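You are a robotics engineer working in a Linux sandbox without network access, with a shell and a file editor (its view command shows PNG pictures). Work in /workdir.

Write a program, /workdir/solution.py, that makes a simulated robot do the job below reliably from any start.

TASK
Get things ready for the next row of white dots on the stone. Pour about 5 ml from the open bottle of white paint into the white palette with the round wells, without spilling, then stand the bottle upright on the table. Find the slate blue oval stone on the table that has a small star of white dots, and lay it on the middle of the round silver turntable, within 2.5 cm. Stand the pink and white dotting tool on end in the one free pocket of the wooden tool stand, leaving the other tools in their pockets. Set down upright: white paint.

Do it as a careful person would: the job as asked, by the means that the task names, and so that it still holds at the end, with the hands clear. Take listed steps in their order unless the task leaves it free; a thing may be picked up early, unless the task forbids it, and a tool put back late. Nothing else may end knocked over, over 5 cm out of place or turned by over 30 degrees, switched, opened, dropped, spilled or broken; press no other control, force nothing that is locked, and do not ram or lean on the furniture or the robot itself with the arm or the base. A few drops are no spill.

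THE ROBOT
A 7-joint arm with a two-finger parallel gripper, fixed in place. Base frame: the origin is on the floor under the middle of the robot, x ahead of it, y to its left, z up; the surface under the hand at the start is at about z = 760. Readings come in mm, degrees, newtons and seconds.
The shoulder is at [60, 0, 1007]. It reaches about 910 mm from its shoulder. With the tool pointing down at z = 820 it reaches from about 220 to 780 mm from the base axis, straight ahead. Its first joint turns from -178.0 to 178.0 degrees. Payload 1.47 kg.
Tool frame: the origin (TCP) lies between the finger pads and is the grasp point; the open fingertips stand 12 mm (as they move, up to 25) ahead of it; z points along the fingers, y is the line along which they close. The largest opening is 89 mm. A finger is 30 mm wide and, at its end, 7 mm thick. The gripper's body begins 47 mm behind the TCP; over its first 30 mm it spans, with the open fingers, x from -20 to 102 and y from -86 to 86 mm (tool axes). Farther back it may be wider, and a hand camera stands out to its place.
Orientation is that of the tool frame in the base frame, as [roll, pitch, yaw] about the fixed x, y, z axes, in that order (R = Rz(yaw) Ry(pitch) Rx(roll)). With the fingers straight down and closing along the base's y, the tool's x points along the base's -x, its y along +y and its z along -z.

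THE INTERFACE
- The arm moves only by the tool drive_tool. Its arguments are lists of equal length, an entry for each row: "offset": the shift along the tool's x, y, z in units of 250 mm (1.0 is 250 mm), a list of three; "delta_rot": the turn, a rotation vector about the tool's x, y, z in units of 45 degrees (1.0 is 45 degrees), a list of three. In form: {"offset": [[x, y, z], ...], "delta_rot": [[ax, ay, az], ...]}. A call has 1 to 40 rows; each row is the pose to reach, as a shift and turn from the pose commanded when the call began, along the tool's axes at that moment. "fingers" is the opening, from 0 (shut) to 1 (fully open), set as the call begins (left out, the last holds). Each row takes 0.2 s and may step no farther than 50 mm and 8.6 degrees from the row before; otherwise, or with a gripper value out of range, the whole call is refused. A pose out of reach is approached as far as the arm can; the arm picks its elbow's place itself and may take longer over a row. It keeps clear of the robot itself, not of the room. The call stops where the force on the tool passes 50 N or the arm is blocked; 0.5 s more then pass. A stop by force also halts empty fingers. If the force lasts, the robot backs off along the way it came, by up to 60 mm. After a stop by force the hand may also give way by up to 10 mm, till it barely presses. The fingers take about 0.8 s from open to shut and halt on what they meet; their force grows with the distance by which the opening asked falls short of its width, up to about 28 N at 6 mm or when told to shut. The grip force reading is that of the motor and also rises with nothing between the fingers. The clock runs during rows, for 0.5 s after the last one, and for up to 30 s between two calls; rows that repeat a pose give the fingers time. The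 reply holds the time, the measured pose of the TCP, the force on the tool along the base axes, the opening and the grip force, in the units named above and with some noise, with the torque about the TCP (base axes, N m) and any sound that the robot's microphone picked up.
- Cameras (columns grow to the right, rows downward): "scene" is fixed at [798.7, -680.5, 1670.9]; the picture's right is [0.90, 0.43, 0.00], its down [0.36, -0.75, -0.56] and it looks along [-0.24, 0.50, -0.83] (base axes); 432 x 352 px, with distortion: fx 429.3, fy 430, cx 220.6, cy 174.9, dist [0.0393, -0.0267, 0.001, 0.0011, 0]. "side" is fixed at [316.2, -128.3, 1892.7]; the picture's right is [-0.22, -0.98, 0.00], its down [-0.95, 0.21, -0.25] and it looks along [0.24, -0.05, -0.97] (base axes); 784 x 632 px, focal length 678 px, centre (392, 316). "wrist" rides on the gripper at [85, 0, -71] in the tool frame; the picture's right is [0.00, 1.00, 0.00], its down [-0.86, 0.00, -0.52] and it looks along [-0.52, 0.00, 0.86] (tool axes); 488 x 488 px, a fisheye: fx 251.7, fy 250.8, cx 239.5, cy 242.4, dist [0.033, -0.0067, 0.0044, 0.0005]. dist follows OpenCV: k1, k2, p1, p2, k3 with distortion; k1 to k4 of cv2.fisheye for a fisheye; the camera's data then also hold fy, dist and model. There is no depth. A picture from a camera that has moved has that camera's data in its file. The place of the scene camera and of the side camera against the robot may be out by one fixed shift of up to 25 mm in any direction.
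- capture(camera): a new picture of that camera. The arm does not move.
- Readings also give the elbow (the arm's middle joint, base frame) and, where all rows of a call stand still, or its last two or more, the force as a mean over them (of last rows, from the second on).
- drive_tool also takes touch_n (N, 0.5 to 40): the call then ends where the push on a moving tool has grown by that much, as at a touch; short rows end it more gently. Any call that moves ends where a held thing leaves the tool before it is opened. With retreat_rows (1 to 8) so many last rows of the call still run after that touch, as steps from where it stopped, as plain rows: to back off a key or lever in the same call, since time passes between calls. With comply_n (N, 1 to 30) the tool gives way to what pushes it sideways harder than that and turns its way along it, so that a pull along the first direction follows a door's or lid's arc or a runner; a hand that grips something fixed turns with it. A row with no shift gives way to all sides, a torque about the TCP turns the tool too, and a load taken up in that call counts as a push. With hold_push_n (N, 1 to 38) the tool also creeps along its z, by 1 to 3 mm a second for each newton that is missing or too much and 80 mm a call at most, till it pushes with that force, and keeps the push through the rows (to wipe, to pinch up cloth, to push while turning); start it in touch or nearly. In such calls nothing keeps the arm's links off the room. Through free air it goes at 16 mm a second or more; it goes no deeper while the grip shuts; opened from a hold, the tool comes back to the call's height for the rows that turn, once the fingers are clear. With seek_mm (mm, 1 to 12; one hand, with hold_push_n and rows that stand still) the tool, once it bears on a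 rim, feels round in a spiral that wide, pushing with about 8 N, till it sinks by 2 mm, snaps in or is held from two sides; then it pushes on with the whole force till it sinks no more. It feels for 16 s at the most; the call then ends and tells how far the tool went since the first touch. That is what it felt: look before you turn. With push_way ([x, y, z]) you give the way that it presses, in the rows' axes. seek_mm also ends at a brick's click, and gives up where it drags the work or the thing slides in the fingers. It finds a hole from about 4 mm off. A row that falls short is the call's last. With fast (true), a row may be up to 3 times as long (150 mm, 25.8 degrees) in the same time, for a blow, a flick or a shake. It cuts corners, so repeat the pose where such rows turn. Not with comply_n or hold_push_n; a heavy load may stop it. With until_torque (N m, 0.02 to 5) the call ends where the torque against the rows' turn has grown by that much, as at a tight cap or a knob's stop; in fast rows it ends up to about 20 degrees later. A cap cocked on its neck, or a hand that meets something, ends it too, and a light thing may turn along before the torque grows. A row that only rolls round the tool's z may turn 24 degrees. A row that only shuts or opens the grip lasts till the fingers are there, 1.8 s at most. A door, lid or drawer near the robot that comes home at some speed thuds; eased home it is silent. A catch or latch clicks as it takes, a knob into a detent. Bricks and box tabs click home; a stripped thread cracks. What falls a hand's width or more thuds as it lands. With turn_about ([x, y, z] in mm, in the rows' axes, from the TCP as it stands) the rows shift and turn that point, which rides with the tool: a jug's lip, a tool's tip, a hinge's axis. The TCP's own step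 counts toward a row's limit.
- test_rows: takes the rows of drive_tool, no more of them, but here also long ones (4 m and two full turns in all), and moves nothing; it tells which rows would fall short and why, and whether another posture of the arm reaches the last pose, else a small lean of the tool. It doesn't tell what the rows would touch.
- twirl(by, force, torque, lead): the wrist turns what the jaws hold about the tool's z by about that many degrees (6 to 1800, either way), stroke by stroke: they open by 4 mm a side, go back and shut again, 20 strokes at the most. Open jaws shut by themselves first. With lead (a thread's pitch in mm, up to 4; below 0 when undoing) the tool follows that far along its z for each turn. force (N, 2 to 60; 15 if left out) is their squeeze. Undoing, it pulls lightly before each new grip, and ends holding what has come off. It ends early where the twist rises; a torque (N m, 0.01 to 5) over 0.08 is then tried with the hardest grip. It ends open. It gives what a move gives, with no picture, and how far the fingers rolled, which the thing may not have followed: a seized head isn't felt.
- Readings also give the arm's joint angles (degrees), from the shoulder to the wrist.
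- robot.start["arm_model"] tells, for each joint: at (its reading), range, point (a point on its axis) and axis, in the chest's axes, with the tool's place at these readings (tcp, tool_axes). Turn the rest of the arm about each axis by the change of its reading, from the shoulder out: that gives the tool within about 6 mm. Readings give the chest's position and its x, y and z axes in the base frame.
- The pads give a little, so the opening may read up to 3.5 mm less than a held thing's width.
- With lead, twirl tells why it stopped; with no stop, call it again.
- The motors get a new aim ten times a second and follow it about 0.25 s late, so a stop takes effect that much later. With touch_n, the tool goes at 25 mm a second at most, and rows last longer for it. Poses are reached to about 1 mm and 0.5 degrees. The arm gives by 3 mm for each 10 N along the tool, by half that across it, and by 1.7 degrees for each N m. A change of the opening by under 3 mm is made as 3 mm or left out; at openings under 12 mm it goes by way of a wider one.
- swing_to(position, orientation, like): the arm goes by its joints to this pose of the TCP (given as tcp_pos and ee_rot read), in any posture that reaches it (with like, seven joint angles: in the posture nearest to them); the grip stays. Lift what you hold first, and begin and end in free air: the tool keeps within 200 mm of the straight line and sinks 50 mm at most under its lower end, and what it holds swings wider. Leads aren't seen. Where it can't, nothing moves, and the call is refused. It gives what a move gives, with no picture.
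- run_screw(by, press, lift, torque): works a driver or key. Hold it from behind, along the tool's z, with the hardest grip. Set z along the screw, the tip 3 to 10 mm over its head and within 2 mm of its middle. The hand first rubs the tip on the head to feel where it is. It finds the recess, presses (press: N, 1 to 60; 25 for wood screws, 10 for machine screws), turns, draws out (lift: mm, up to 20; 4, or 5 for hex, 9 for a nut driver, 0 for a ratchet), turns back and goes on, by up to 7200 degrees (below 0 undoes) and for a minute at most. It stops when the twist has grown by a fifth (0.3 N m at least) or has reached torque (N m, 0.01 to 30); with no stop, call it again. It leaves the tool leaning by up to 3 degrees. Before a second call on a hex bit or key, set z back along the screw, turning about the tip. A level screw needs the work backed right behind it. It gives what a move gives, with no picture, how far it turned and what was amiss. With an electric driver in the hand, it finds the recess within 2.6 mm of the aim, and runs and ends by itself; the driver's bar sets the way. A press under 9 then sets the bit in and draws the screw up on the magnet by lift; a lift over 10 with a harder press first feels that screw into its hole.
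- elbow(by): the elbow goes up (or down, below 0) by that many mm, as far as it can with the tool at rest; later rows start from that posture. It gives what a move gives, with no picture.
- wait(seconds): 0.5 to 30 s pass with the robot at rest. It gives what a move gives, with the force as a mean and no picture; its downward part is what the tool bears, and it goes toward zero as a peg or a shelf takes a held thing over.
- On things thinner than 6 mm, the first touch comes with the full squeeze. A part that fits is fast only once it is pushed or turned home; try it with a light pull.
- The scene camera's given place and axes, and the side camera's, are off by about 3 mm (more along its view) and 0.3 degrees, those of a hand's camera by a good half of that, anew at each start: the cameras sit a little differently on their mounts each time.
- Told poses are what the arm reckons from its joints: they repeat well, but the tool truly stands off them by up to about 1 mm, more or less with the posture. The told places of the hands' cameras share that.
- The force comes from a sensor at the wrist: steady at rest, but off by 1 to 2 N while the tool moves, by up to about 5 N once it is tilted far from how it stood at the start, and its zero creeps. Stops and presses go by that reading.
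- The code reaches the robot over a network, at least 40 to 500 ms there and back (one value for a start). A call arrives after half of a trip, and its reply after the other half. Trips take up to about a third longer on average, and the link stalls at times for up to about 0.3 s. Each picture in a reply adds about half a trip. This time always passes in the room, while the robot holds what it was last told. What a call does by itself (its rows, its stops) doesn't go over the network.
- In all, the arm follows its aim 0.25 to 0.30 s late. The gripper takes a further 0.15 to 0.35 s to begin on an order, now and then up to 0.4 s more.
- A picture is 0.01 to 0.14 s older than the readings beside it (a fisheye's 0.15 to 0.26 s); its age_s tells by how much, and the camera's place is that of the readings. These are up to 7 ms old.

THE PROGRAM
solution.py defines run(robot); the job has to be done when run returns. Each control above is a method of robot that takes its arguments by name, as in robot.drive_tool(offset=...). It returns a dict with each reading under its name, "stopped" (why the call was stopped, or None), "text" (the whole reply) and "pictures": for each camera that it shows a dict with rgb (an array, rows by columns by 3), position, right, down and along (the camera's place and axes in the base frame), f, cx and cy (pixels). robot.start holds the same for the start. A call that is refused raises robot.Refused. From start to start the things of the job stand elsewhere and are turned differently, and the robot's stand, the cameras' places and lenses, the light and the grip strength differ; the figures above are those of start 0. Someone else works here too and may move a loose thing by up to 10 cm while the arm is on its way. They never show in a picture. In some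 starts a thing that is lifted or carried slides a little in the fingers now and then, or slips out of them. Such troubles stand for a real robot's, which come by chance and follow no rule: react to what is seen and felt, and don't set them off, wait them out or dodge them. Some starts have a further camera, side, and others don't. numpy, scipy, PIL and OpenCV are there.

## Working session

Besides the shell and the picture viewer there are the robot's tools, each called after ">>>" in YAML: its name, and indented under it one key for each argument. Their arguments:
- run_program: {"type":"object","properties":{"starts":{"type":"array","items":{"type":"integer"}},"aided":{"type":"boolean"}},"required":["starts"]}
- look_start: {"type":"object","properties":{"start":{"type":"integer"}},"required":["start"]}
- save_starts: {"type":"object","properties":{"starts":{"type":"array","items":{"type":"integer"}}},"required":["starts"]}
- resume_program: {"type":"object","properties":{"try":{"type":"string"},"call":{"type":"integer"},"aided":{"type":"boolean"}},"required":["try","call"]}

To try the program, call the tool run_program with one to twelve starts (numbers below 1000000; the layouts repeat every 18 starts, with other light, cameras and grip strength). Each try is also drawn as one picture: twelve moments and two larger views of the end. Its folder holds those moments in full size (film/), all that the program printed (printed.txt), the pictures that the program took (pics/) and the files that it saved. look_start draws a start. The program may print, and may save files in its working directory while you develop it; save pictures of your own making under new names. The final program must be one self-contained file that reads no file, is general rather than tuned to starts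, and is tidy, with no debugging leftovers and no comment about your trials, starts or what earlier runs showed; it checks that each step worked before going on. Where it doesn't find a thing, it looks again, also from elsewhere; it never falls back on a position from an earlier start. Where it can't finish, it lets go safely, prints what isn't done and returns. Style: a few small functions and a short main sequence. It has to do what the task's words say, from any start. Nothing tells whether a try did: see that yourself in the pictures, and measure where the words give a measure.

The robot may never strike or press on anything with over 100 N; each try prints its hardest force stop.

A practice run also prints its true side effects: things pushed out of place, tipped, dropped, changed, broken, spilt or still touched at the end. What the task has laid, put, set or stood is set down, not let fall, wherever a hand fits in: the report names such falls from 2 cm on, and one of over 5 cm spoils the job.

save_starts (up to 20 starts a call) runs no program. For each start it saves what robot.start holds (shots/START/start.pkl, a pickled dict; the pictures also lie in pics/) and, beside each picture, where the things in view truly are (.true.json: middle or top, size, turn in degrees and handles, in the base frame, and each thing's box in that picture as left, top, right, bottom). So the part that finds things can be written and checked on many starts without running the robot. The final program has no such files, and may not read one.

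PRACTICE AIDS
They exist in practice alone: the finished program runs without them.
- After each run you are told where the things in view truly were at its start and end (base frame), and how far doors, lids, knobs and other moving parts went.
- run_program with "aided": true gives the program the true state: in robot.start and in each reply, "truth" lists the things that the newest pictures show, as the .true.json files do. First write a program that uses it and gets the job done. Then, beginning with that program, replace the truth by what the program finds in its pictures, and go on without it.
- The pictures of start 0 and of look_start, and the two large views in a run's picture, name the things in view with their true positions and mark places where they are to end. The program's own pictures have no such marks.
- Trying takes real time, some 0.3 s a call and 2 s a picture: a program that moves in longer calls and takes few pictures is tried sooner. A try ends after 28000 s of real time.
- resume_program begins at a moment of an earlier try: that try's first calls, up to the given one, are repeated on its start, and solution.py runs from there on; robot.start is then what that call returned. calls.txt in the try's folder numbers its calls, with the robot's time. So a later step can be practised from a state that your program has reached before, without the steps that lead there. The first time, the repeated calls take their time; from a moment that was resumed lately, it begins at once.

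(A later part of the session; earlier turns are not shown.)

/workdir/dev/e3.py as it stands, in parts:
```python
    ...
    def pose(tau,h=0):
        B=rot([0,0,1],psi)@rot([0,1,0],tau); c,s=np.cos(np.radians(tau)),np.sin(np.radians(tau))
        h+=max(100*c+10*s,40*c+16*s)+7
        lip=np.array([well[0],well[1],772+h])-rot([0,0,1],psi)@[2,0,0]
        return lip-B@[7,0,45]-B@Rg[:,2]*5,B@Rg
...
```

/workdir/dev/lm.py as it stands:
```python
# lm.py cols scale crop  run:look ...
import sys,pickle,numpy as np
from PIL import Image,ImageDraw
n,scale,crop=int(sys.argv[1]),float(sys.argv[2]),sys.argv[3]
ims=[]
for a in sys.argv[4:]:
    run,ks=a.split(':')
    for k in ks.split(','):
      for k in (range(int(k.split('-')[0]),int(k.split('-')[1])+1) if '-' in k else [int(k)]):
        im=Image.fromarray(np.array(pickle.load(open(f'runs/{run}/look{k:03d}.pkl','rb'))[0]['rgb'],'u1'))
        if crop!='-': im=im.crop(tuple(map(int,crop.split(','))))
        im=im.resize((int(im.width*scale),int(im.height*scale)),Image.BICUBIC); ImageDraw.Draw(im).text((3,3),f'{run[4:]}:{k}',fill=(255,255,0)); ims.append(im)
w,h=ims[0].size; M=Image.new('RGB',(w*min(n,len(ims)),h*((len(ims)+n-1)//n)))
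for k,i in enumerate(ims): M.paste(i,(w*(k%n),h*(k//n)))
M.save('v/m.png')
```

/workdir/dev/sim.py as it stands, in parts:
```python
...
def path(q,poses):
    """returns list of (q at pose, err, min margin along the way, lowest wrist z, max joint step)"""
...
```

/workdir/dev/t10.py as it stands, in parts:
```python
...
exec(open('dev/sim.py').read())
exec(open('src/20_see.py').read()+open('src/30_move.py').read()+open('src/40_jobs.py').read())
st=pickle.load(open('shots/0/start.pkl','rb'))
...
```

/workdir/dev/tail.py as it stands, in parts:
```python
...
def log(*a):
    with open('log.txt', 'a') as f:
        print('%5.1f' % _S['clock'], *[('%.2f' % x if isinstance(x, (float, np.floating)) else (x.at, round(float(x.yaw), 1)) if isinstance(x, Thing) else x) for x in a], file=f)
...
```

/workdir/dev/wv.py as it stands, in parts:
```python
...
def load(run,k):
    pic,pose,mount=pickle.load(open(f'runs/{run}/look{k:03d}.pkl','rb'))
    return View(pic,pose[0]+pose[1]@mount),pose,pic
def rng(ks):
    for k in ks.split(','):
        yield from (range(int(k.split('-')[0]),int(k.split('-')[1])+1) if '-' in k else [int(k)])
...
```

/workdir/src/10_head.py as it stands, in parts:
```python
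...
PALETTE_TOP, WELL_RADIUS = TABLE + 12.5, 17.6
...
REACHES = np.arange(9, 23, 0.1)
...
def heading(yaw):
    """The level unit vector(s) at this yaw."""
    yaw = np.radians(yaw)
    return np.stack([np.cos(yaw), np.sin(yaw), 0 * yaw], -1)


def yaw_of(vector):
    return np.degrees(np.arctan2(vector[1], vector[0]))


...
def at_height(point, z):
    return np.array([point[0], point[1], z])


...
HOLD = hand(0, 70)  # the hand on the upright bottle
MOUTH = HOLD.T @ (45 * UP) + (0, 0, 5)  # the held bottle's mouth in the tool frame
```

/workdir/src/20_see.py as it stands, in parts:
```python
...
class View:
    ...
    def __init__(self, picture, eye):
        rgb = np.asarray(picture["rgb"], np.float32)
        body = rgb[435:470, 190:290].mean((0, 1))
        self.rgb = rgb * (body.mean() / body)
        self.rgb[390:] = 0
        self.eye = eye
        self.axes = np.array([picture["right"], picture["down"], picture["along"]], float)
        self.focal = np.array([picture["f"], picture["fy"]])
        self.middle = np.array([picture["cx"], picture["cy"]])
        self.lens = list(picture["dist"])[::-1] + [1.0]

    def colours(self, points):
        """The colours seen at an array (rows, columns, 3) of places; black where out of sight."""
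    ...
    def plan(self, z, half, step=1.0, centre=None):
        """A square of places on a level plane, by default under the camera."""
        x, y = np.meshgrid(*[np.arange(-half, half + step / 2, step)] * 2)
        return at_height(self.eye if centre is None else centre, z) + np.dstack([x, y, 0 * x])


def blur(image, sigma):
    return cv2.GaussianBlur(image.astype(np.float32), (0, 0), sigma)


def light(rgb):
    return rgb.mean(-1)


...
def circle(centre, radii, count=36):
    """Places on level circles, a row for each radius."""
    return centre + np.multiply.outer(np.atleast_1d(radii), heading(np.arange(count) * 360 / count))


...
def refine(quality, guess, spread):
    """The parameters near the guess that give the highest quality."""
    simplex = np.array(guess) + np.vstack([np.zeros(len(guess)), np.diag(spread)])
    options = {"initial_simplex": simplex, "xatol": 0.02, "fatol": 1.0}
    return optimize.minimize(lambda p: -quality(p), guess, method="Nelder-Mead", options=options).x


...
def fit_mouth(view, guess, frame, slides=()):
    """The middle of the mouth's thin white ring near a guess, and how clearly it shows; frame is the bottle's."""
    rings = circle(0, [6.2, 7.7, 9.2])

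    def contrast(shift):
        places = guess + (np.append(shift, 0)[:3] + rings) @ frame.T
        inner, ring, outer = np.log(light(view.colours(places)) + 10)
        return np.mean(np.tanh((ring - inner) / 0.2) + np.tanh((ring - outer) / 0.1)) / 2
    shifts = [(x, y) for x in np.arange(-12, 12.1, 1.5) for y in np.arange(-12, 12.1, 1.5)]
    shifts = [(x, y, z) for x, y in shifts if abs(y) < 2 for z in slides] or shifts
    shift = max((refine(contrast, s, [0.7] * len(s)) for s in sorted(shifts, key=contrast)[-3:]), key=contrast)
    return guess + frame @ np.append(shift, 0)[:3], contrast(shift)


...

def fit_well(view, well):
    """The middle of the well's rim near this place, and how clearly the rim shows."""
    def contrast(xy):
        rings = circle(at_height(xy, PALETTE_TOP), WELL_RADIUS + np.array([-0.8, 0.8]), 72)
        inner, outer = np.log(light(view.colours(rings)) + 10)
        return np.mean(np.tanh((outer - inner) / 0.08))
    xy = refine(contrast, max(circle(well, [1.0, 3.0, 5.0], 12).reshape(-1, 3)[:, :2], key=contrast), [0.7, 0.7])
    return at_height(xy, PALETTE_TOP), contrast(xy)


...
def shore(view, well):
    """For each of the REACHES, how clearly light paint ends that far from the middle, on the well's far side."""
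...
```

>>> resume_program:
  try: "019_start3"
  call: 120
  aided: true

```text
start 3: the program ran to its end; ended at 177 s after 4 calls; force stops 0; side effects: paint white tipped; spilled 15 ml or g; paint white is still touched; something was spilt; picture: runs/022_start3/film.png
truly, at the start (base frame, mm): white paint bottle middle [285.0, 415.0, 810.0], turned -149.0 degrees; paint palette middle [731.0, 325.0, 767.0], turned -131.0 degrees; craft table top [620.0, 200.0, 760.0], turned -90.0 degrees; slate blue oval stone middle [530.0, 88.0, 770.0], turned -87.0 degrees; turntable top top [580.0, -70.0, 793.0], turned -90.0 degrees; pink and white dotting tool middle [703.0, 144.0, 766.0], turned 4.0 degrees; free tool stand pocket top [862.0, 92.0, 768.0], turned -90.0 degrees; paint bottle cap middle [410.0, 450.0, 767.0], turned -90.0 degrees; paper towel middle [638.0, 212.0, 760.0], its own corners [[507.0, 360.0, 760.0], [490.0, 81.0, 760.0], [769.0, 63.0, 760.0], [787.0, 343.0, 760.0]], 100% lying open; blue paint pot middle [610.0, 450.0, 774.0], turned -90.0 degrees; small mixing cup middle [545.0, 545.0, 780.0], turned -90.0 degrees; pink pot lid middle [650.0, 535.0, 784.0], turned -90.0 degrees; pink paint pot middle [650.0, 535.0, 773.0], turned -90.0 degrees; paint bottle cap middle [750.0, 490.0, 856.0], turned -105.0 degrees; cotton swab middle [641.0, 15.0, 762.0], turned -100.0 degrees; cotton swab middle [663.0, 15.0, 762.0], turned -93.0 degrees
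truly, at the end (base frame, mm): white paint bottle middle [646.0, 151.0, 904.0], turned -149.0 degrees; paint palette middle [731.0, 325.0, 767.0], turned -131.0 degrees; craft table top [620.0, 200.0, 760.0], turned -90.0 degrees; slate blue oval stone middle [530.0, 88.0, 770.0], turned -87.0 degrees; turntable top top [580.0, -70.0, 793.0], turned -90.0 degrees; pink and white dotting tool middle [703.0, 144.0, 766.0], turned 4.0 degrees; free tool stand pocket top [862.0, 92.0, 768.0], turned -90.0 degrees; paper towel middle [638.0, 212.0, 760.0], its own corners [[507.0, 360.0, 760.0], [490.0, 81.0, 760.0], [769.0, 63.0, 760.0], [787.0, 343.0, 760.0]], 100% lying open; cotton swab middle [641.0, 15.0, 762.0], turned -100.0 degrees; cotton swab middle [663.0, 15.0, 762.0], turned -93.0 degrees; cotton swab middle [685.0, 15.0, 762.0], turned -86.0 degrees; purple and white dotting tool middle [864.0, 158.0, 836.0], turned -43.0 degrees; green and white dotting tool middle [864.0, 124.0, 836.0], turned -43.0 degrees; yellow and white dotting tool middle [864.0, 192.0, 836.0], turned -43.0 degrees; teal and white dotting tool middle [864.0, 226.0, 836.0], turned -47.0 degrees; rinsing water cup middle [750.0, -35.0, 798.0], turned -90.0 degrees
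3 94.8 125
```

>>> resume_program:
  try: "019_start2"
  call: 25
  aided: true

```text
start 2: the program ran to its end; ended at 77 s after 4 calls; force stops 0; side effects: paint white tipped; spilled 25 ml or g; paint white is still touched; something was spilt; picture: runs/023_start2/film.png
truly, at the start (base frame, mm): white paint bottle middle [261.0, 107.0, 810.0], turned 114.0 degrees; paint palette middle [711.0, 56.0, 767.0], turned -167.0 degrees; craft table top [620.0, -50.0, 760.0], turned -90.0 degrees; slate blue oval stone middle [511.0, -38.0, 770.0], turned -87.0 degrees; turntable top top [580.0, -320.0, 793.0], turned -90.0 degrees; pink and white dotting tool middle [703.0, -106.0, 766.0], turned 4.0 degrees; free tool stand pocket top [862.0, -158.0, 768.0], turned -90.0 degrees; turntable plate middle [580.0, -320.0, 788.0], turned to -0.0 degrees (shut 0.0, open 360.0); painting turntable middle [580.0, -320.0, 770.0], turned -90.0 degrees; black round stone middle [550.0, -480.0, 770.0], turned -82.0 degrees
truly, at the end (base frame, mm): white paint bottle middle [630.0, -97.0, 903.0], turned -56.0 degrees; paint palette middle [711.0, 56.0, 767.0], turned -167.0 degrees; craft table top [620.0, -50.0, 760.0], turned -90.0 degrees; slate blue oval stone middle [511.0, -38.0, 770.0], turned -87.0 degrees; turntable top top [580.0, -320.0, 793.0], turned -90.0 degrees; pink and white dotting tool middle [703.0, -106.0, 766.0], turned 4.0 degrees; free tool stand pocket top [862.0, -158.0, 768.0], turned -90.0 degrees; paper towel middle [638.0, -38.0, 760.0], its own corners [[507.0, 111.0, 760.0], [489.0, -169.0, 760.0], [769.0, -187.0, 760.0], [787.0, 93.0, 760.0]], 100% lying open; cotton swab middle [641.0, -235.0,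 762.0], turned -100.0 degrees; cotton swab middle [663.0, -235.0, 762.0], turned -93.0 degrees; cotton swab middle [685.0, -235.0, 762.0], turned -86.0 degrees; purple and white dotting tool middle [864.0, -92.0, 836.0], turned -43.0 degrees; yellow and white dotting tool middle [864.0, -58.0, 836.0], turned -43.0 degrees; green and white dotting tool middle [864.0, -126.0, 836.0], turned -43.0 degrees; teal and white dotting tool middle [864.0, -24.0, 836.0], turned -47.0 degrees; rinsing water cup middle [750.0, -285.0, 798.0], turned -90.0 degrees
truly, parts that move: turntable plate turns from 0 (shut) to 360 (open) degrees: -0 at the start, -0 to -0 on the way, -0 at the end; work lamp head turns from -40 (shut) to 40 (open) degrees: -0 at the start, -0 to -0 on the way, -0 at the end
2 72.9 125
```

>>> resume_program:
  try: "019_start2"
  call: 97
  aided: true

```text
start 2: the program ran to its end; ended at 147 s after 4 calls; force stops 0; side effects: paint white tipped; spilled 21 ml or g; paint white is still touched; something was spilt; picture: runs/024_start2/film.png
truly, at the start (base frame, mm): white paint bottle middle [261.0, 107.0, 810.0], turned 114.0 degrees; paint palette middle [711.0, 56.0, 767.0], turned -167.0 degrees; craft table top [620.0, -50.0, 760.0], turned -90.0 degrees; slate blue oval stone middle [511.0, -38.0, 770.0], turned -87.0 degrees; turntable top top [580.0, -320.0, 793.0], turned -90.0 degrees; pink and white dotting tool middle [703.0, -106.0, 766.0], turned 4.0 degrees; free tool stand pocket top [862.0, -158.0, 768.0], turned -90.0 degrees; turntable plate middle [580.0, -320.0, 788.0], turned to -0.0 degrees (shut 0.0, open 360.0); painting turntable middle [580.0, -320.0, 770.0], turned -90.0 degrees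; black round stone middle [550.0, -480.0, 770.0], turned -82.0 degrees
truly, at the end (base frame, mm): white paint bottle middle [630.0, -96.0, 903.0], turned -56.0 degrees; paint palette middle [712.0, 56.0, 767.0], turned -167.0 degrees; craft table top [620.0, -50.0, 760.0], turned -90.0 degrees; slate blue oval stone middle [511.0, -38.0, 770.0], turned -87.0 degrees; turntable top top [580.0, -320.0, 793.0], turned -90.0 degrees; pink and white dotting tool middle [703.0, -106.0, 766.0], turned 4.0 degrees; free tool stand pocket top [862.0, -158.0, 768.0], turned -90.0 degrees; paper towel middle [638.0, -38.0, 760.0], its own corners [[507.0, 111.0, 760.0], [489.0, -169.0, 760.0], [769.0, -187.0, 760.0], [787.0, 93.0, 760.0]], 100% lying open; cotton swab middle [641.0, -235.0, 762.0], turned -100.0 degrees; cotton swab middle [663.0, -235.0, 762.0], turned -93.0 degrees; cotton swab middle [685.0, -235.0, 762.0], turned -86.0 degrees; purple and white dotting tool middle [864.0, -92.0, 836.0], turned -43.0 degrees; yellow and white dotting tool middle [864.0, -58.0, 836.0], turned -43.0 degrees; green and white dotting tool middle [864.0, -126.0, 836.0], turned -43.0 degrees; teal and white dotting tool middle [864.0, -24.0, 836.0], turned -47.0 degrees; rinsing water cup middle [750.0, -285.0, 798.0], turned -90.0 degrees
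truly, parts that move: turntable plate turns from 0 (shut) to 360 (open) degrees: -0 at the start, -0 to -0 on the way, -0 at the end
2 89.9 125
```

>>> resume_program:
  try: "019_start2"
  call: 113
  aided: true

```text
start 2: the program ran to its end; ended at 163 s after 4 calls; force stops 0; side effects: paint white tipped; spilled 18 ml or g; paint white is still touched; something was spilt; picture: runs/025_start2/film.png
truly, at the start (base frame, mm): white paint bottle middle [261.0, 107.0, 810.0], turned 114.0 degrees; paint palette middle [711.0, 56.0, 767.0], turned -167.0 degrees; craft table top [620.0, -50.0, 760.0], turned -90.0 degrees; slate blue oval stone middle [511.0, -38.0, 770.0], turned -87.0 degrees; turntable top top [580.0, -320.0, 793.0], turned -90.0 degrees; pink and white dotting tool middle [703.0, -106.0, 766.0], turned 4.0 degrees; free tool stand pocket top [862.0, -158.0, 768.0], turned -90.0 degrees; turntable plate middle [580.0, -320.0, 788.0], turned to -0.0 degrees (shut 0.0, open 360.0); painting turntable middle [580.0, -320.0, 770.0], turned -90.0 degrees; black round stone middle [550.0, -480.0, 770.0], turned -82.0 degrees
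truly, at the end (base frame, mm): white paint bottle middle [630.0, -98.0, 902.0], turned -57.0 degrees; paint palette middle [712.0, 56.0, 767.0], turned -167.0 degrees; craft table top [620.0, -50.0, 760.0], turned -90.0 degrees; slate blue oval stone middle [511.0, -38.0, 770.0], turned -87.0 degrees; turntable top top [580.0, -320.0, 793.0], turned -90.0 degrees; pink and white dotting tool middle [703.0, -106.0, 766.0], turned 4.0 degrees; free tool stand pocket top [862.0, -158.0, 768.0], turned -90.0 degrees; paper towel middle [638.0, -38.0, 760.0], its own corners [[507.0, 111.0, 760.0], [489.0, -169.0, 760.0], [769.0, -187.0, 760.0], [787.0, 93.0, 760.0]], 100% lying open; cotton swab middle [641.0, -235.0, 762.0], turned -100.0 degrees; cotton swab middle [663.0, -235.0, 762.0], turned -93.0 degrees; cotton swab middle [685.0, -235.0, 762.0], turned -86.0 degrees; purple and white dotting tool middle [864.0, -92.0, 836.0], turned -43.0 degrees; yellow and white dotting tool middle [864.0, -58.0, 836.0], turned -43.0 degrees; green and white dotting tool middle [864.0, -126.0, 836.0], turned -43.0 degrees; teal and white dotting tool middle [864.0, -24.0, 836.0], turned -47.0 degrees; rinsing water cup middle [750.0, -285.0, 798.0], turned -90.0 degrees
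truly, parts that move: turntable plate turns from 0 (shut) to 360 (open) degrees: -0 at the start, -0 to -0 on the way, -0 at the end
2 92.4 125
```

```bash
cd /workdir; python -c "import matplotlib; print(matplotlib.__version__)"; cat > dev/t15.py <<'E'
import sys; sys.path.insert(0,'dev')
from wv import *
np.set_printoptions(precision=1, suppress=True, linewidth=250)
SETS={'010_start0':((783.5,4.8),9,'22-30'),'012_start0':((783.7,4.7),9,'8,11,12,15,16,19,20,23,24,27,28'),'010_start5':((542.6,356.6),40,'70-82'),'019_start1':((787.2,185.1),8,'36-53'),'019_start2':((690.8,50.2),8,'34-53'),'019_start3':((716.2,307.8),8,'42-57'),'019_start4':((726,82.2),8,'42-59'),'019_start6':((760,183.3),8,'25-38'),'019_start7':((631.1,287.5),8,'32-50')}
if __name__=='__main__':
  rows=[]
  for run,(xy,k0,ks) in SETS.items():
    c=at_height(xy,PALETTE_TOP); ks=list(rng(ks)); print(run,[ (k,(fit_well(load(run,k)[0],c)[0]-c)[:2],round(fit_well(load(run,k)[0],c)[1],2)) for k in ([7,8,12,16,20,ks[0]] if run[1]=='1' and run[2]=='9' else [k0,ks[0]])])
    rim=fit_well(load(run,k0)[0],c)[0]; row=Image.new('RGB',(1900,142)); 
    for i,k in enumerate(ks):
        v=load(run,k)[0]; far=yaw_of(rim-v.eye)
        radii = np.minimum(REACHES + 1.9, 9.8 + 0.45 * REACHES)
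        P=np.multiply.outer(radii, heading(far + np.arange(-75, 76, 3)))+(rim + np.outer(REACHES - radii, heading(far)))[:, None]
        im=v.colours(P)[::-1]; lo,hi=np.percentile(im,[0.5,97]); row.paste(Image.fromarray(np.clip((im-lo*.8)/(hi-lo*.8)*255,0,255).astype('u1')),(i*95,0))
        s=shore(v,rim)[::-1]; d=ImageDraw.Draw(row); d.line([(i*95+72,0),(i*95+72,140)],fill=(70,70,70))
        for e in (12,14,16,18): d.line([(i*95+52,139-(e-9)*10),(i*95+94,139-(e-9)*10)],fill=(120,0,0))
        d.line([(i*95+72+20*p,j) for j,p in enumerate(s)],fill=(255,255,0)); d.text((i*95+2,0),f'{run[9:]}:{k}',fill=(255,0,0))
    rows.append(np.array(row))
  Image.fromarray(np.vstack(rows)).save('v/m.png')
E
python dev/t15.py | sed 's/array//g; s/np.float32//g'
```

```text
010_start0 [(9, ([1.1, 0.2]), (0.75)), (22, ([0.9, 0.1]), (0.61))]
012_start0 [(9, ([0.8, 0.6]), (0.71)), (8, ([ 1.1, -0.2]), (0.61))]
010_start5 [(40, ([-0.8,  1.3]), (0.68)), (70, ([4.8, 0.3]), (0.32))]
019_start1 [(7, ([-2.3,  2.2]), (0.18)), (8, ([0.3, 1.4]), (0.72)), (12, ([0.6, 0.1]), (0.9)), (16, ([1.4, 0.2]), (0.69)), (20, ([1.4, 0.3]), (0.66)), (36, ([ 2.1, -0. ]), (0.61))]
019_start2 [(7, ([0.1, 0.5]), (0.75)), (8, ([0.7, 0.3]), (0.64)), (12, ([0.6, 0.6]), (0.54)), (16, ([0.9, 0.5]), (0.52)), (20, ([0.8, 0.7]), (0.51)), (34, ([0.8, 0.6]), (0.39))]
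019_start3 [(7, ([1.1, 0.9]), (0.8)), (8, ([1.5, 1.6]), (0.71)), (12, ([1. , 1.3]), (0.59)), (16, ([1.1, 0.6]), (0.51)), (20, ([0.9, 1.1]), (0.47)), (42, ([1.7, 2.4]), (0.31))]
019_start4 [(7, ([ 0.6, -0.2]), (0.81)), (8, ([ 1.7, -0.2]), (0.63)), (12, ([ 1.7, -0.1]), (0.61)), (16, ([1.7, 0.1]), (0.57)), (20, ([ 1.6, -0.2]), (0.51)), (42, ([ 1.8, -0.4]), (0.46))]
019_start6 [(7, ([-0.1,  0.2]), (0.97)), (8, ([-0. ,  0.4]), (0.95)), (12, ([-0.1,  0.5]), (0.88)), (16, ([0.1, 0.5]), (0.82)), (20, ([-0.2,  0.8]), (0.81)), (25, ([0.4, 0.8]), (0.74))]
019_start7 [(7, ([0.5, 0.4]), (0.79)), (8, ([1., 1.]), (0.6)), (12, ([2. , 0.5]), (0.59)), (16, ([2.3, 0.8]), (0.56)), (20, ([2.2, 0.9]), (0.58)), (32, ([2.2, 0.9]), (0.5))]Traceback (most recent call last):
  File "<string>", line 1, in <module>
    import matplotlib; print(matplotlib.__version__)
    ^^^^^^^^^^^^^^^^^
ModuleNotFoundError: No module named 'matplotlib'
```

View /workdir/v/m.png

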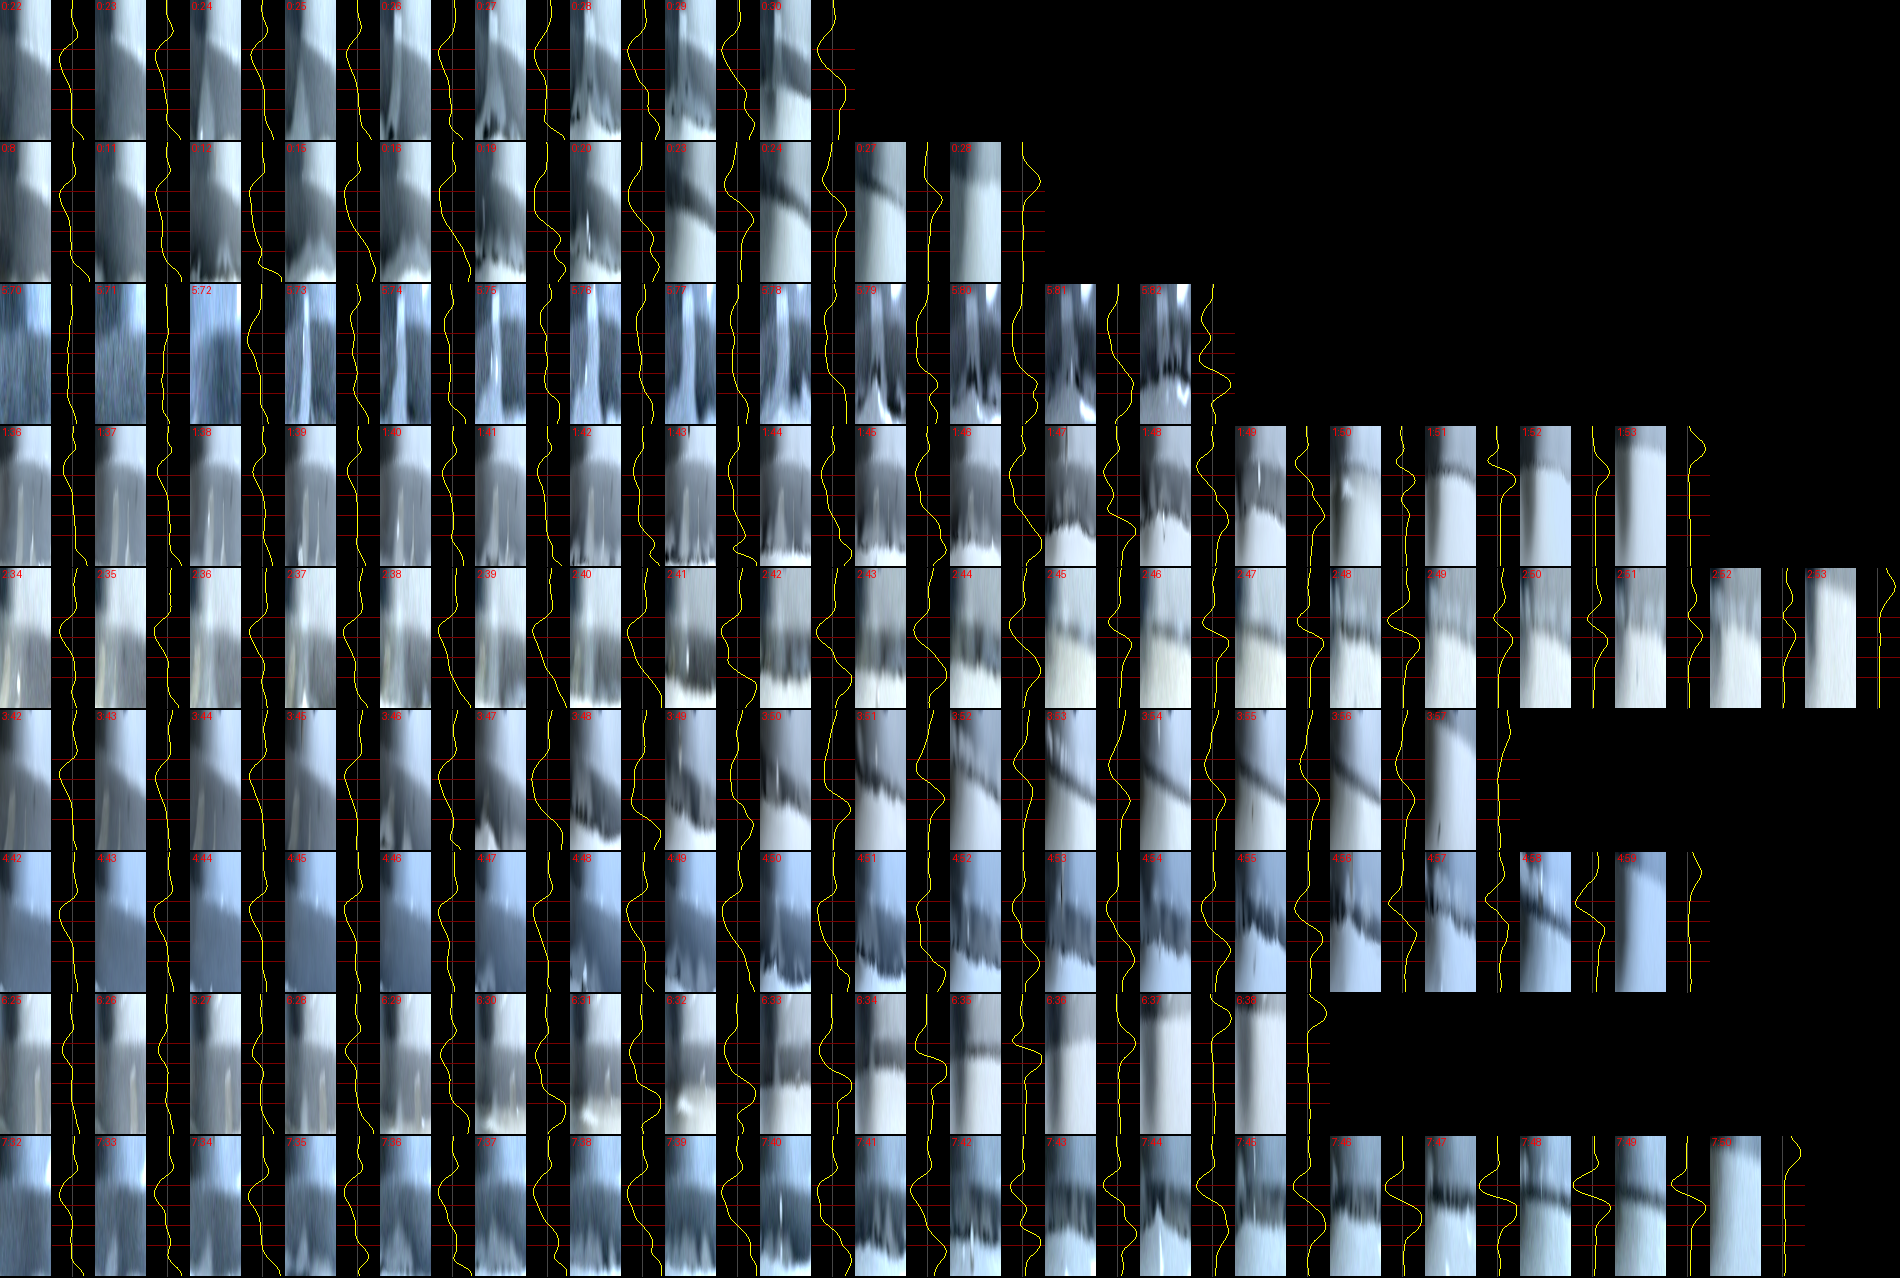

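```bash
cd /workdir; python dev/lm.py 8 1.5 170,210,320,400 019_start4:5-8,30,45,59,60 019_start3:5-8,30,45,57,58 019_start2:5-8,30,45,53,54; grep -B1 -A2 "STOP" runs/019_start4/log.txt | cut -c1-60,170-260
```

```text
113.2 look 60 [-10.  28.  14. 108.   8.  16. -79.] 32.70
121.6 STOP stopped in row 8: the force on the tool changed b1, 0.4] 32.70
121.6 set down [0.06 0.16 3.19]
125.5 look 61 [ -42.    7.   45.  142.   59.   81. -147.] 45
```

View /workdir/v/m.png

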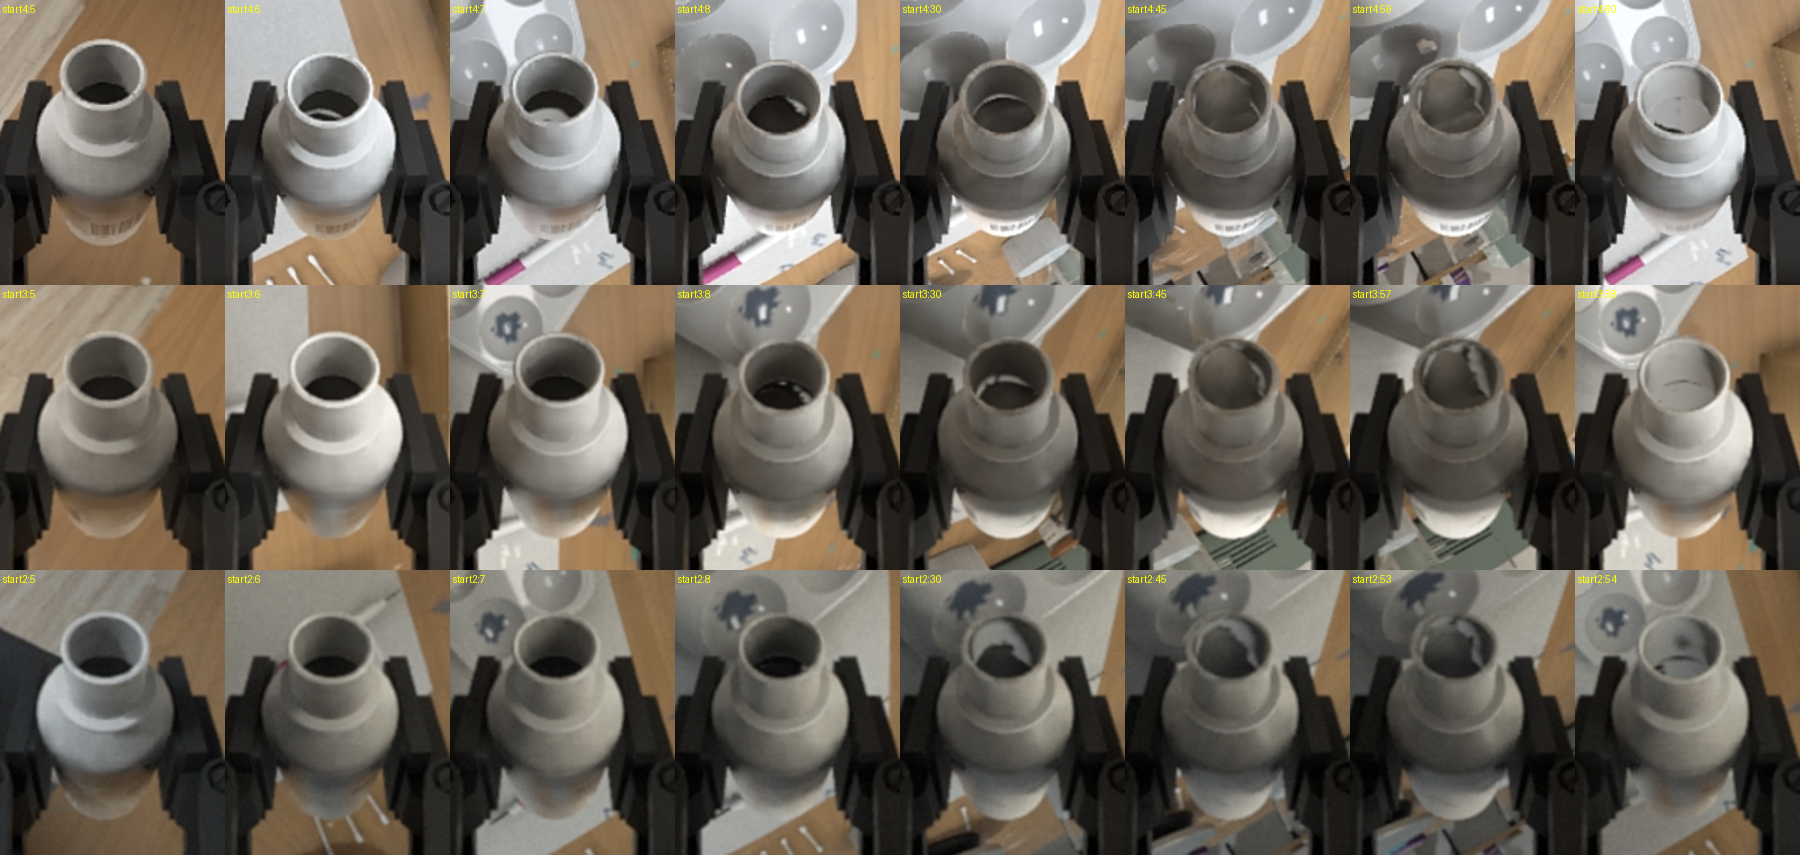

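```bash
cd /workdir; python - <<'E'
p='src/20_see.py'; s=open(p).read()
a=s.index('def fit_well(')
s=s[:a]+'''def outline(view, well, side, reaches):
    """For each reach, how clearly a light round patch ends that far from the well's middle toward this side."""
    radii = np.minimum(reaches + 1.9, (reaches + WELL_RADIUS) / 2)
    arcs = np.multiply.outer(np.add.outer([-0.9, -0.4, 0.4, 0.9], radii), heading(side + np.arange(-75, 76, 5)))
    places = arcs + (well + np.outer(reaches - radii, heading(side)))[:, None]
    level = np.log(light(view.colours(places.reshape(4, -1, 3))) + 10).reshape(4, len(reaches), -1)
    return np.tanh((level[:2] - level[2:]).mean(0) / 0.08).mean(1)


def fit_well(view, well):
    """The well's middle, from the rim of its shaded far wall, and how clearly that shows."""
    def contrast(shift):
        return -outline(view, well + np.append(shift, 0), yaw_of(well - view.eye), np.array([WELL_RADIUS]))[0]
    shift = refine(contrast, max(circle(0, [1.0, 3.0], 8).reshape(-1, 3)[:, :2], key=contrast), [0.7, 0.7])
    return well + np.append(shift, 0), contrast(shift)


def gauge(view, well):
    """The ml of paint in the well, by how far it reaches up the far wall; a heap reaches less far than a pool."""
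    far, reaches = yaw_of(well - view.eye), np.arange(8, 25, 0.1)
    edges = ndimage.gaussian_filter1d(outline(view, well, far, reaches), 3)
    near = outline(view, well, far + 180, np.arange(10, 15.6, 0.2)).max()
    return reaches[edges.argmax()], edges.max(), edges[abs(reaches - WELL_RADIUS) < 1.5].min(), near


def ripples(view, well):
    """The fine pattern of light on the well's floor."""
    level = np.log(light(view.colours(view.plan(PALETTE_TOP - 4, 11, 0.4, well))) + 10)
    return blur(level, 1.2) - blur(level, 4)


'''
open(p,'w').write(s)
E
sed -i 's/rings = circle(0, \[6.2, 7.7, 9.2\])/rings = circle(0, [6.4, 7.9, 9.4])/' src/20_see.py; sed -i '/^REACHES/d' src/10_head.py
cat > dev/t16.py <<'E'
import sys; sys.path.insert(0,'dev')
from wv import *
from t15 import SETS
np.set_printoptions(precision=1, suppress=True, linewidth=250)
for run,(xy,k0,ks) in SETS.items():
    c=at_height(xy,PALETTE_TOP); ks=list(rng(ks)); fits=[fit_well(load(run,k)[0],c) for k in (range(ks[0]-8,ks[0]+1,2) if ks[0]>16 else [7,8])]
    print(run,*['%s %.2f'%((f[0]-c)[:2],f[1]) for f in fits])
    rim=np.median([f[0] for f in fits],0)
    print('   ',' | '.join('%d: %.1f %.2f %.2f n%.2f'%(k,*gauge(load(run,k)[0],rim)) for k in ks[-14:]).replace(' 0.',' .').replace('-0.','-.').replace('n0.','n.'))
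    o=[]
    for k in (5,6,7,8,9):
        v,(tcp,pose),_=load(run,k)
        m,cl=fit_mouth(v,tcp+pose@MOUTH,pose@HOLD.T,range(-18,7,3)); o.append('%s %.2f'%((HOLD@(pose.T@(m-tcp)-MOUTH))[::2],cl))
    print('    mouth',*o)
E
python dev/t16.py
```

```text
010_start0 [ 0.9 -0.1] 0.70 [0.9 0.4] 0.70 [1.  0.2] 0.66 [1.1 0.1] 0.65 [0.9 0.6] 0.63
    22: 8.4 .75 -.63 n.35 | 23: 8.7 .74 -.61 n.35 | 24: 9.1 .58 -.58 n.28 | 25: 8.9 .73 -.56 n.44 | 26: 8.8 .60 -.69 n.71 | 27: 8.7 .91 -.68 n.53 | 28: 10.2 .89 -.76 n.57 | 29: 10.6 .89 -.81 n.78 | 30: 14.2 .79 -.76 n.51
    mouth [-1.   0.4] 0.97 [-1.   0.3] 0.96 [-1.2  0.4] 0.96 [-1.7  0.9] 0.87 [-2.1  1.3] 0.87
012_start0 [0.8 0.2] 0.63 [0.9 0.4] 0.65
    8: 8.8 .87 -.62 n.48 | 11: 9.1 .67 -.58 n.64 | 12: 8.9 .96 -.62 n.68 | 15: 9.8 .92 -.64 n.75 | 16: 9.8 .93 -.66 n.74 | 19: 10.1 .94 -.65 n.55 | 20: 10.2 .86 -.72 n.83 | 23: 15.0 .88 -.61 n.40 | 24: 15.6 .77 -.42 n.33 | 27: 16.9 .75 -.08 n.23 | 28: 18.8 .89 .05 n.03
    mouth [0.1 0.3] 0.98 [-0.1 -0.1] 0.96 [-2.3  3.5] 0.57 [-3.2  4.8] 0.57 [-1.3  1.8] 0.53
010_start5 [-0.2  2. ] 0.59 [-0.7  1.7] 0.57 [-0.2  1.8] 0.72 [-0.6  2.2] 0.65 [-0.6  2.4] 0.49
    70: 8.2 .70 -.47 n.27 | 71: 8.0 .59 -.34 n.18 | 72: 8.0 .62 -.85 n.24 | 73: 9.1 .52 -.36 n.23 | 74: 9.1 .54 -.46 n.36 | 75: 10.3 .64 -.35 n.22 | 76: 10.1 .54 -.38 n.45 | 77: 10.1 .51 -.42 n.62 | 78: 11.5 .80 -.46 n.51 | 79: 9.4 .39 -.64 n.74 | 80: 12.6 .81 -.65 n.70 | 81: 12.7 .83 -.63 n.83 | 82: 12.9 .83 -.62 n.92
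    mouth [7.7 6.1] 0.16 [ 0.5 -0.7] 1.00 [-0.9  0.9] 0.82 [-1.   1.1] 0.82 [-0.8  0.6] 0.91
019_start1 [1.6 0.4] 0.65 [1.6 0.4] 0.68 [1.4 0.4] 0.69 [1.6 0.4] 0.67 [1.7 0.4] 0.69
    40: 8.4 .39 -.67 n.61 | 41: 8.0 .54 -.65 n.57 | 42: 8.0 .65 -.68 n.69 | 43: 8.0 .87 -.68 n.49 | 44: 9.1 .94 -.75 n.50 | 45: 9.5 .94 -.76 n.64 | 46: 10.0 .94 -.73 n.73 | 47: 11.3 .90 -.81 n.68 | 48: 12.4 .88 -.71 n.85 | 49: 12.7 .84 -.34 n.85 | 50: 13.2 .40 -.22 n.26 | 51: 16.0 .75 -.17 n.15 | 52: 16.9 .65 .27 n.15 | 53: 19.2 .73 .10 n.03
    mouth [-8.   1.1] 0.12 [9.6 9. ] 0.36 [-12.4 -18.5] 0.50 [ -5.  -11.2] 0.13 [ -9.6 -15.2] 0.14
019_start2 [0.6 1.3] 0.67 [0.5 1.2] 0.66 [0.6 1.2] 0.65 [0.5 1.4] 0.68 [0.6 1.2] 0.63
    40: 10.4 .98 -.71 n.71 | 41: 11.7 .96 -.76 n.72 | 42: 12.5 .98 -.76 n.91 | 43: 12.8 .95 -.65 n.82 | 44: 13.3 .85 -.58 n.87 | 45: 15.9 .62 -.33 n.30 | 46: 16.1 .75 -.41 n.31 | 47: 16.1 .72 -.42 n.30 | 48: 15.9 .83 -.63 n.94 | 49: 16.4 .69 -.10 n.92 | 50: 16.3 .68 -.15 n.92 | 51: 16.9 .70 .08 n.95 | 52: 16.9 .64 .09 n.92 | 53: 21.8 .84 .15 n.21
    mouth [ 0.6 -0.5] 0.98 [0.3 0.3] 0.92 [-0.3  1.1] 0.82 [-1.4  2.2] 0.76 [-1.5  2.2] 0.75
019_start3 [0.5 1.9] 0.65 [0.7 1.9] 0.64 [0.7 2.1] 0.65 [0.6 2.2] 0.60 [0.7 2.4] 0.62
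    44: 8.0 .46 -.64 n.41 | 45: 24.9 .31 -.62 n.52 | 46: 8.0 .86 -.68 n.54 | 47: 11.0 .82 -.78 n.73 | 48: 11.4 .97 -.47 n.84 | 49: 12.2 .81 -.37 n.76 | 50: 13.7 .92 -.44 n.86 | 51: 15.1 .91 -.65 n.86 | 52: 15.7 .59 -.57 n.84 | 53: 15.0 .68 -.65 n.21 | 54: 15.1 .70 -.54 n.19 | 55: 15.3 .69 -.54 n.20 | 56: 15.2 .66 -.47 n.27 | 57: 21.7 .79 .03 n.26
    mouth [-0.9  1.2] 0.92 [-0.3  0.2] 0.98 [-0.4 -0.1] 0.87 [-5.   4.4] 0.73 [-5.1  4.5] 0.73
019_start4 [1.6 0.4] 0.65 [1.5 0.2] 0.64 [ 0.8 -0.2] 0.63 [1.8 0.4] 0.64 [1.6 0.5] 0.64
    46: 8.0 .64 -.67 n.64 | 47: 8.0 .67 -.68 n.67 | 48: 8.6 .89 -.75 n.53 | 49: 9.3 .88 -.73 n.78 | 50: 10.6 .89 -.71 n.74 | 51: 11.2 .90 -.51 n.64 | 52: 12.1 .83 -.47 n.83 | 53: 12.5 .81 -.52 n.84 | 54: 13.5 .87 -.51 n.94 | 55: 14.8 .77 -.58 n.85 | 56: 15.2 .71 -.64 n.77 | 57: 16.0 .55 -.59 n.74 | 58: 15.6 .62 -.81 n.23 | 59: 21.4 .70 .08 n.12
    mouth [-0.3 -0.3] 0.99 [-4. -0.] 0.93 [-4.1 -0. ] 0.85 [-7.8  2.3] 0.76 [-8.   2.6] 0.77
019_start6 [0.4 0.4] 0.64 [0.3 0.7] 0.64 [0.7 0.5] 0.64 [0.7 0.5] 0.61 [0.7 0.8] 0.59
    25: 8.0 .81 -.57 n.28 | 26: 8.0 .77 -.55 n.29 | 27: 8.0 .87 -.60 n.28 | 28: 8.7 .85 -.57 n.28 | 29: 9.8 .86 -.65 n.31 | 30: 11.1 .93 -.69 n.32 | 31: 11.9 .94 -.72 n.36 | 32: 12.8 .94 -.74 n.49 | 33: 13.7 .97 -.68 n.42 | 34: 15.2 .95 -.60 n.38 | 35: 16.2 .87 -.30 n.14 | 36: 17.8 .93 .22 n-.02 | 37: 20.3 .92 .02 n-.05 | 38: 20.9 .82 .04 n-.06
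    mouth [ 0.4 -0.6] 0.99 [-0.2 -0.6] 0.98 [-0.3 -0.4] 0.94 [-0.9  0.8] 0.92 [-1.1  0.9] 0.91
019_start7 [1.8 1.5] 0.81 [1.5 1.4] 0.80 [1.2 1.5] 0.77 [1.6 1.2] 0.78 [1.7 1.6] 0.71
    37: 9.4 .94 -.81 n.75 | 38: 9.8 .94 -.78 n.78 | 39: 9.6 .91 -.78 n.80 | 40: 10.5 .87 -.71 n.72 | 41: 11.2 .78 -.83 n.83 | 42: 12.3 .83 -.44 n.75 | 43: 13.2 .89 -.52 n.87 | 44: 14.6 .77 -.67 n.88 | 45: 14.3 .94 -.68 n.94 | 46: 14.6 .87 -.75 n.95 | 47: 15.3 .91 -.70 n.91 | 48: 15.4 .66 -.58 n.51 | 49: 15.3 .68 -.40 n.50 | 50: 21.2 .73 .11 n.47
    mouth [0.9 0.1] 1.00 [0.2 0.7] 0.81 [-0.4  1.3] 0.64 [-3.1  5.9] 0.53 [-3.5  6.6] 0.53
```

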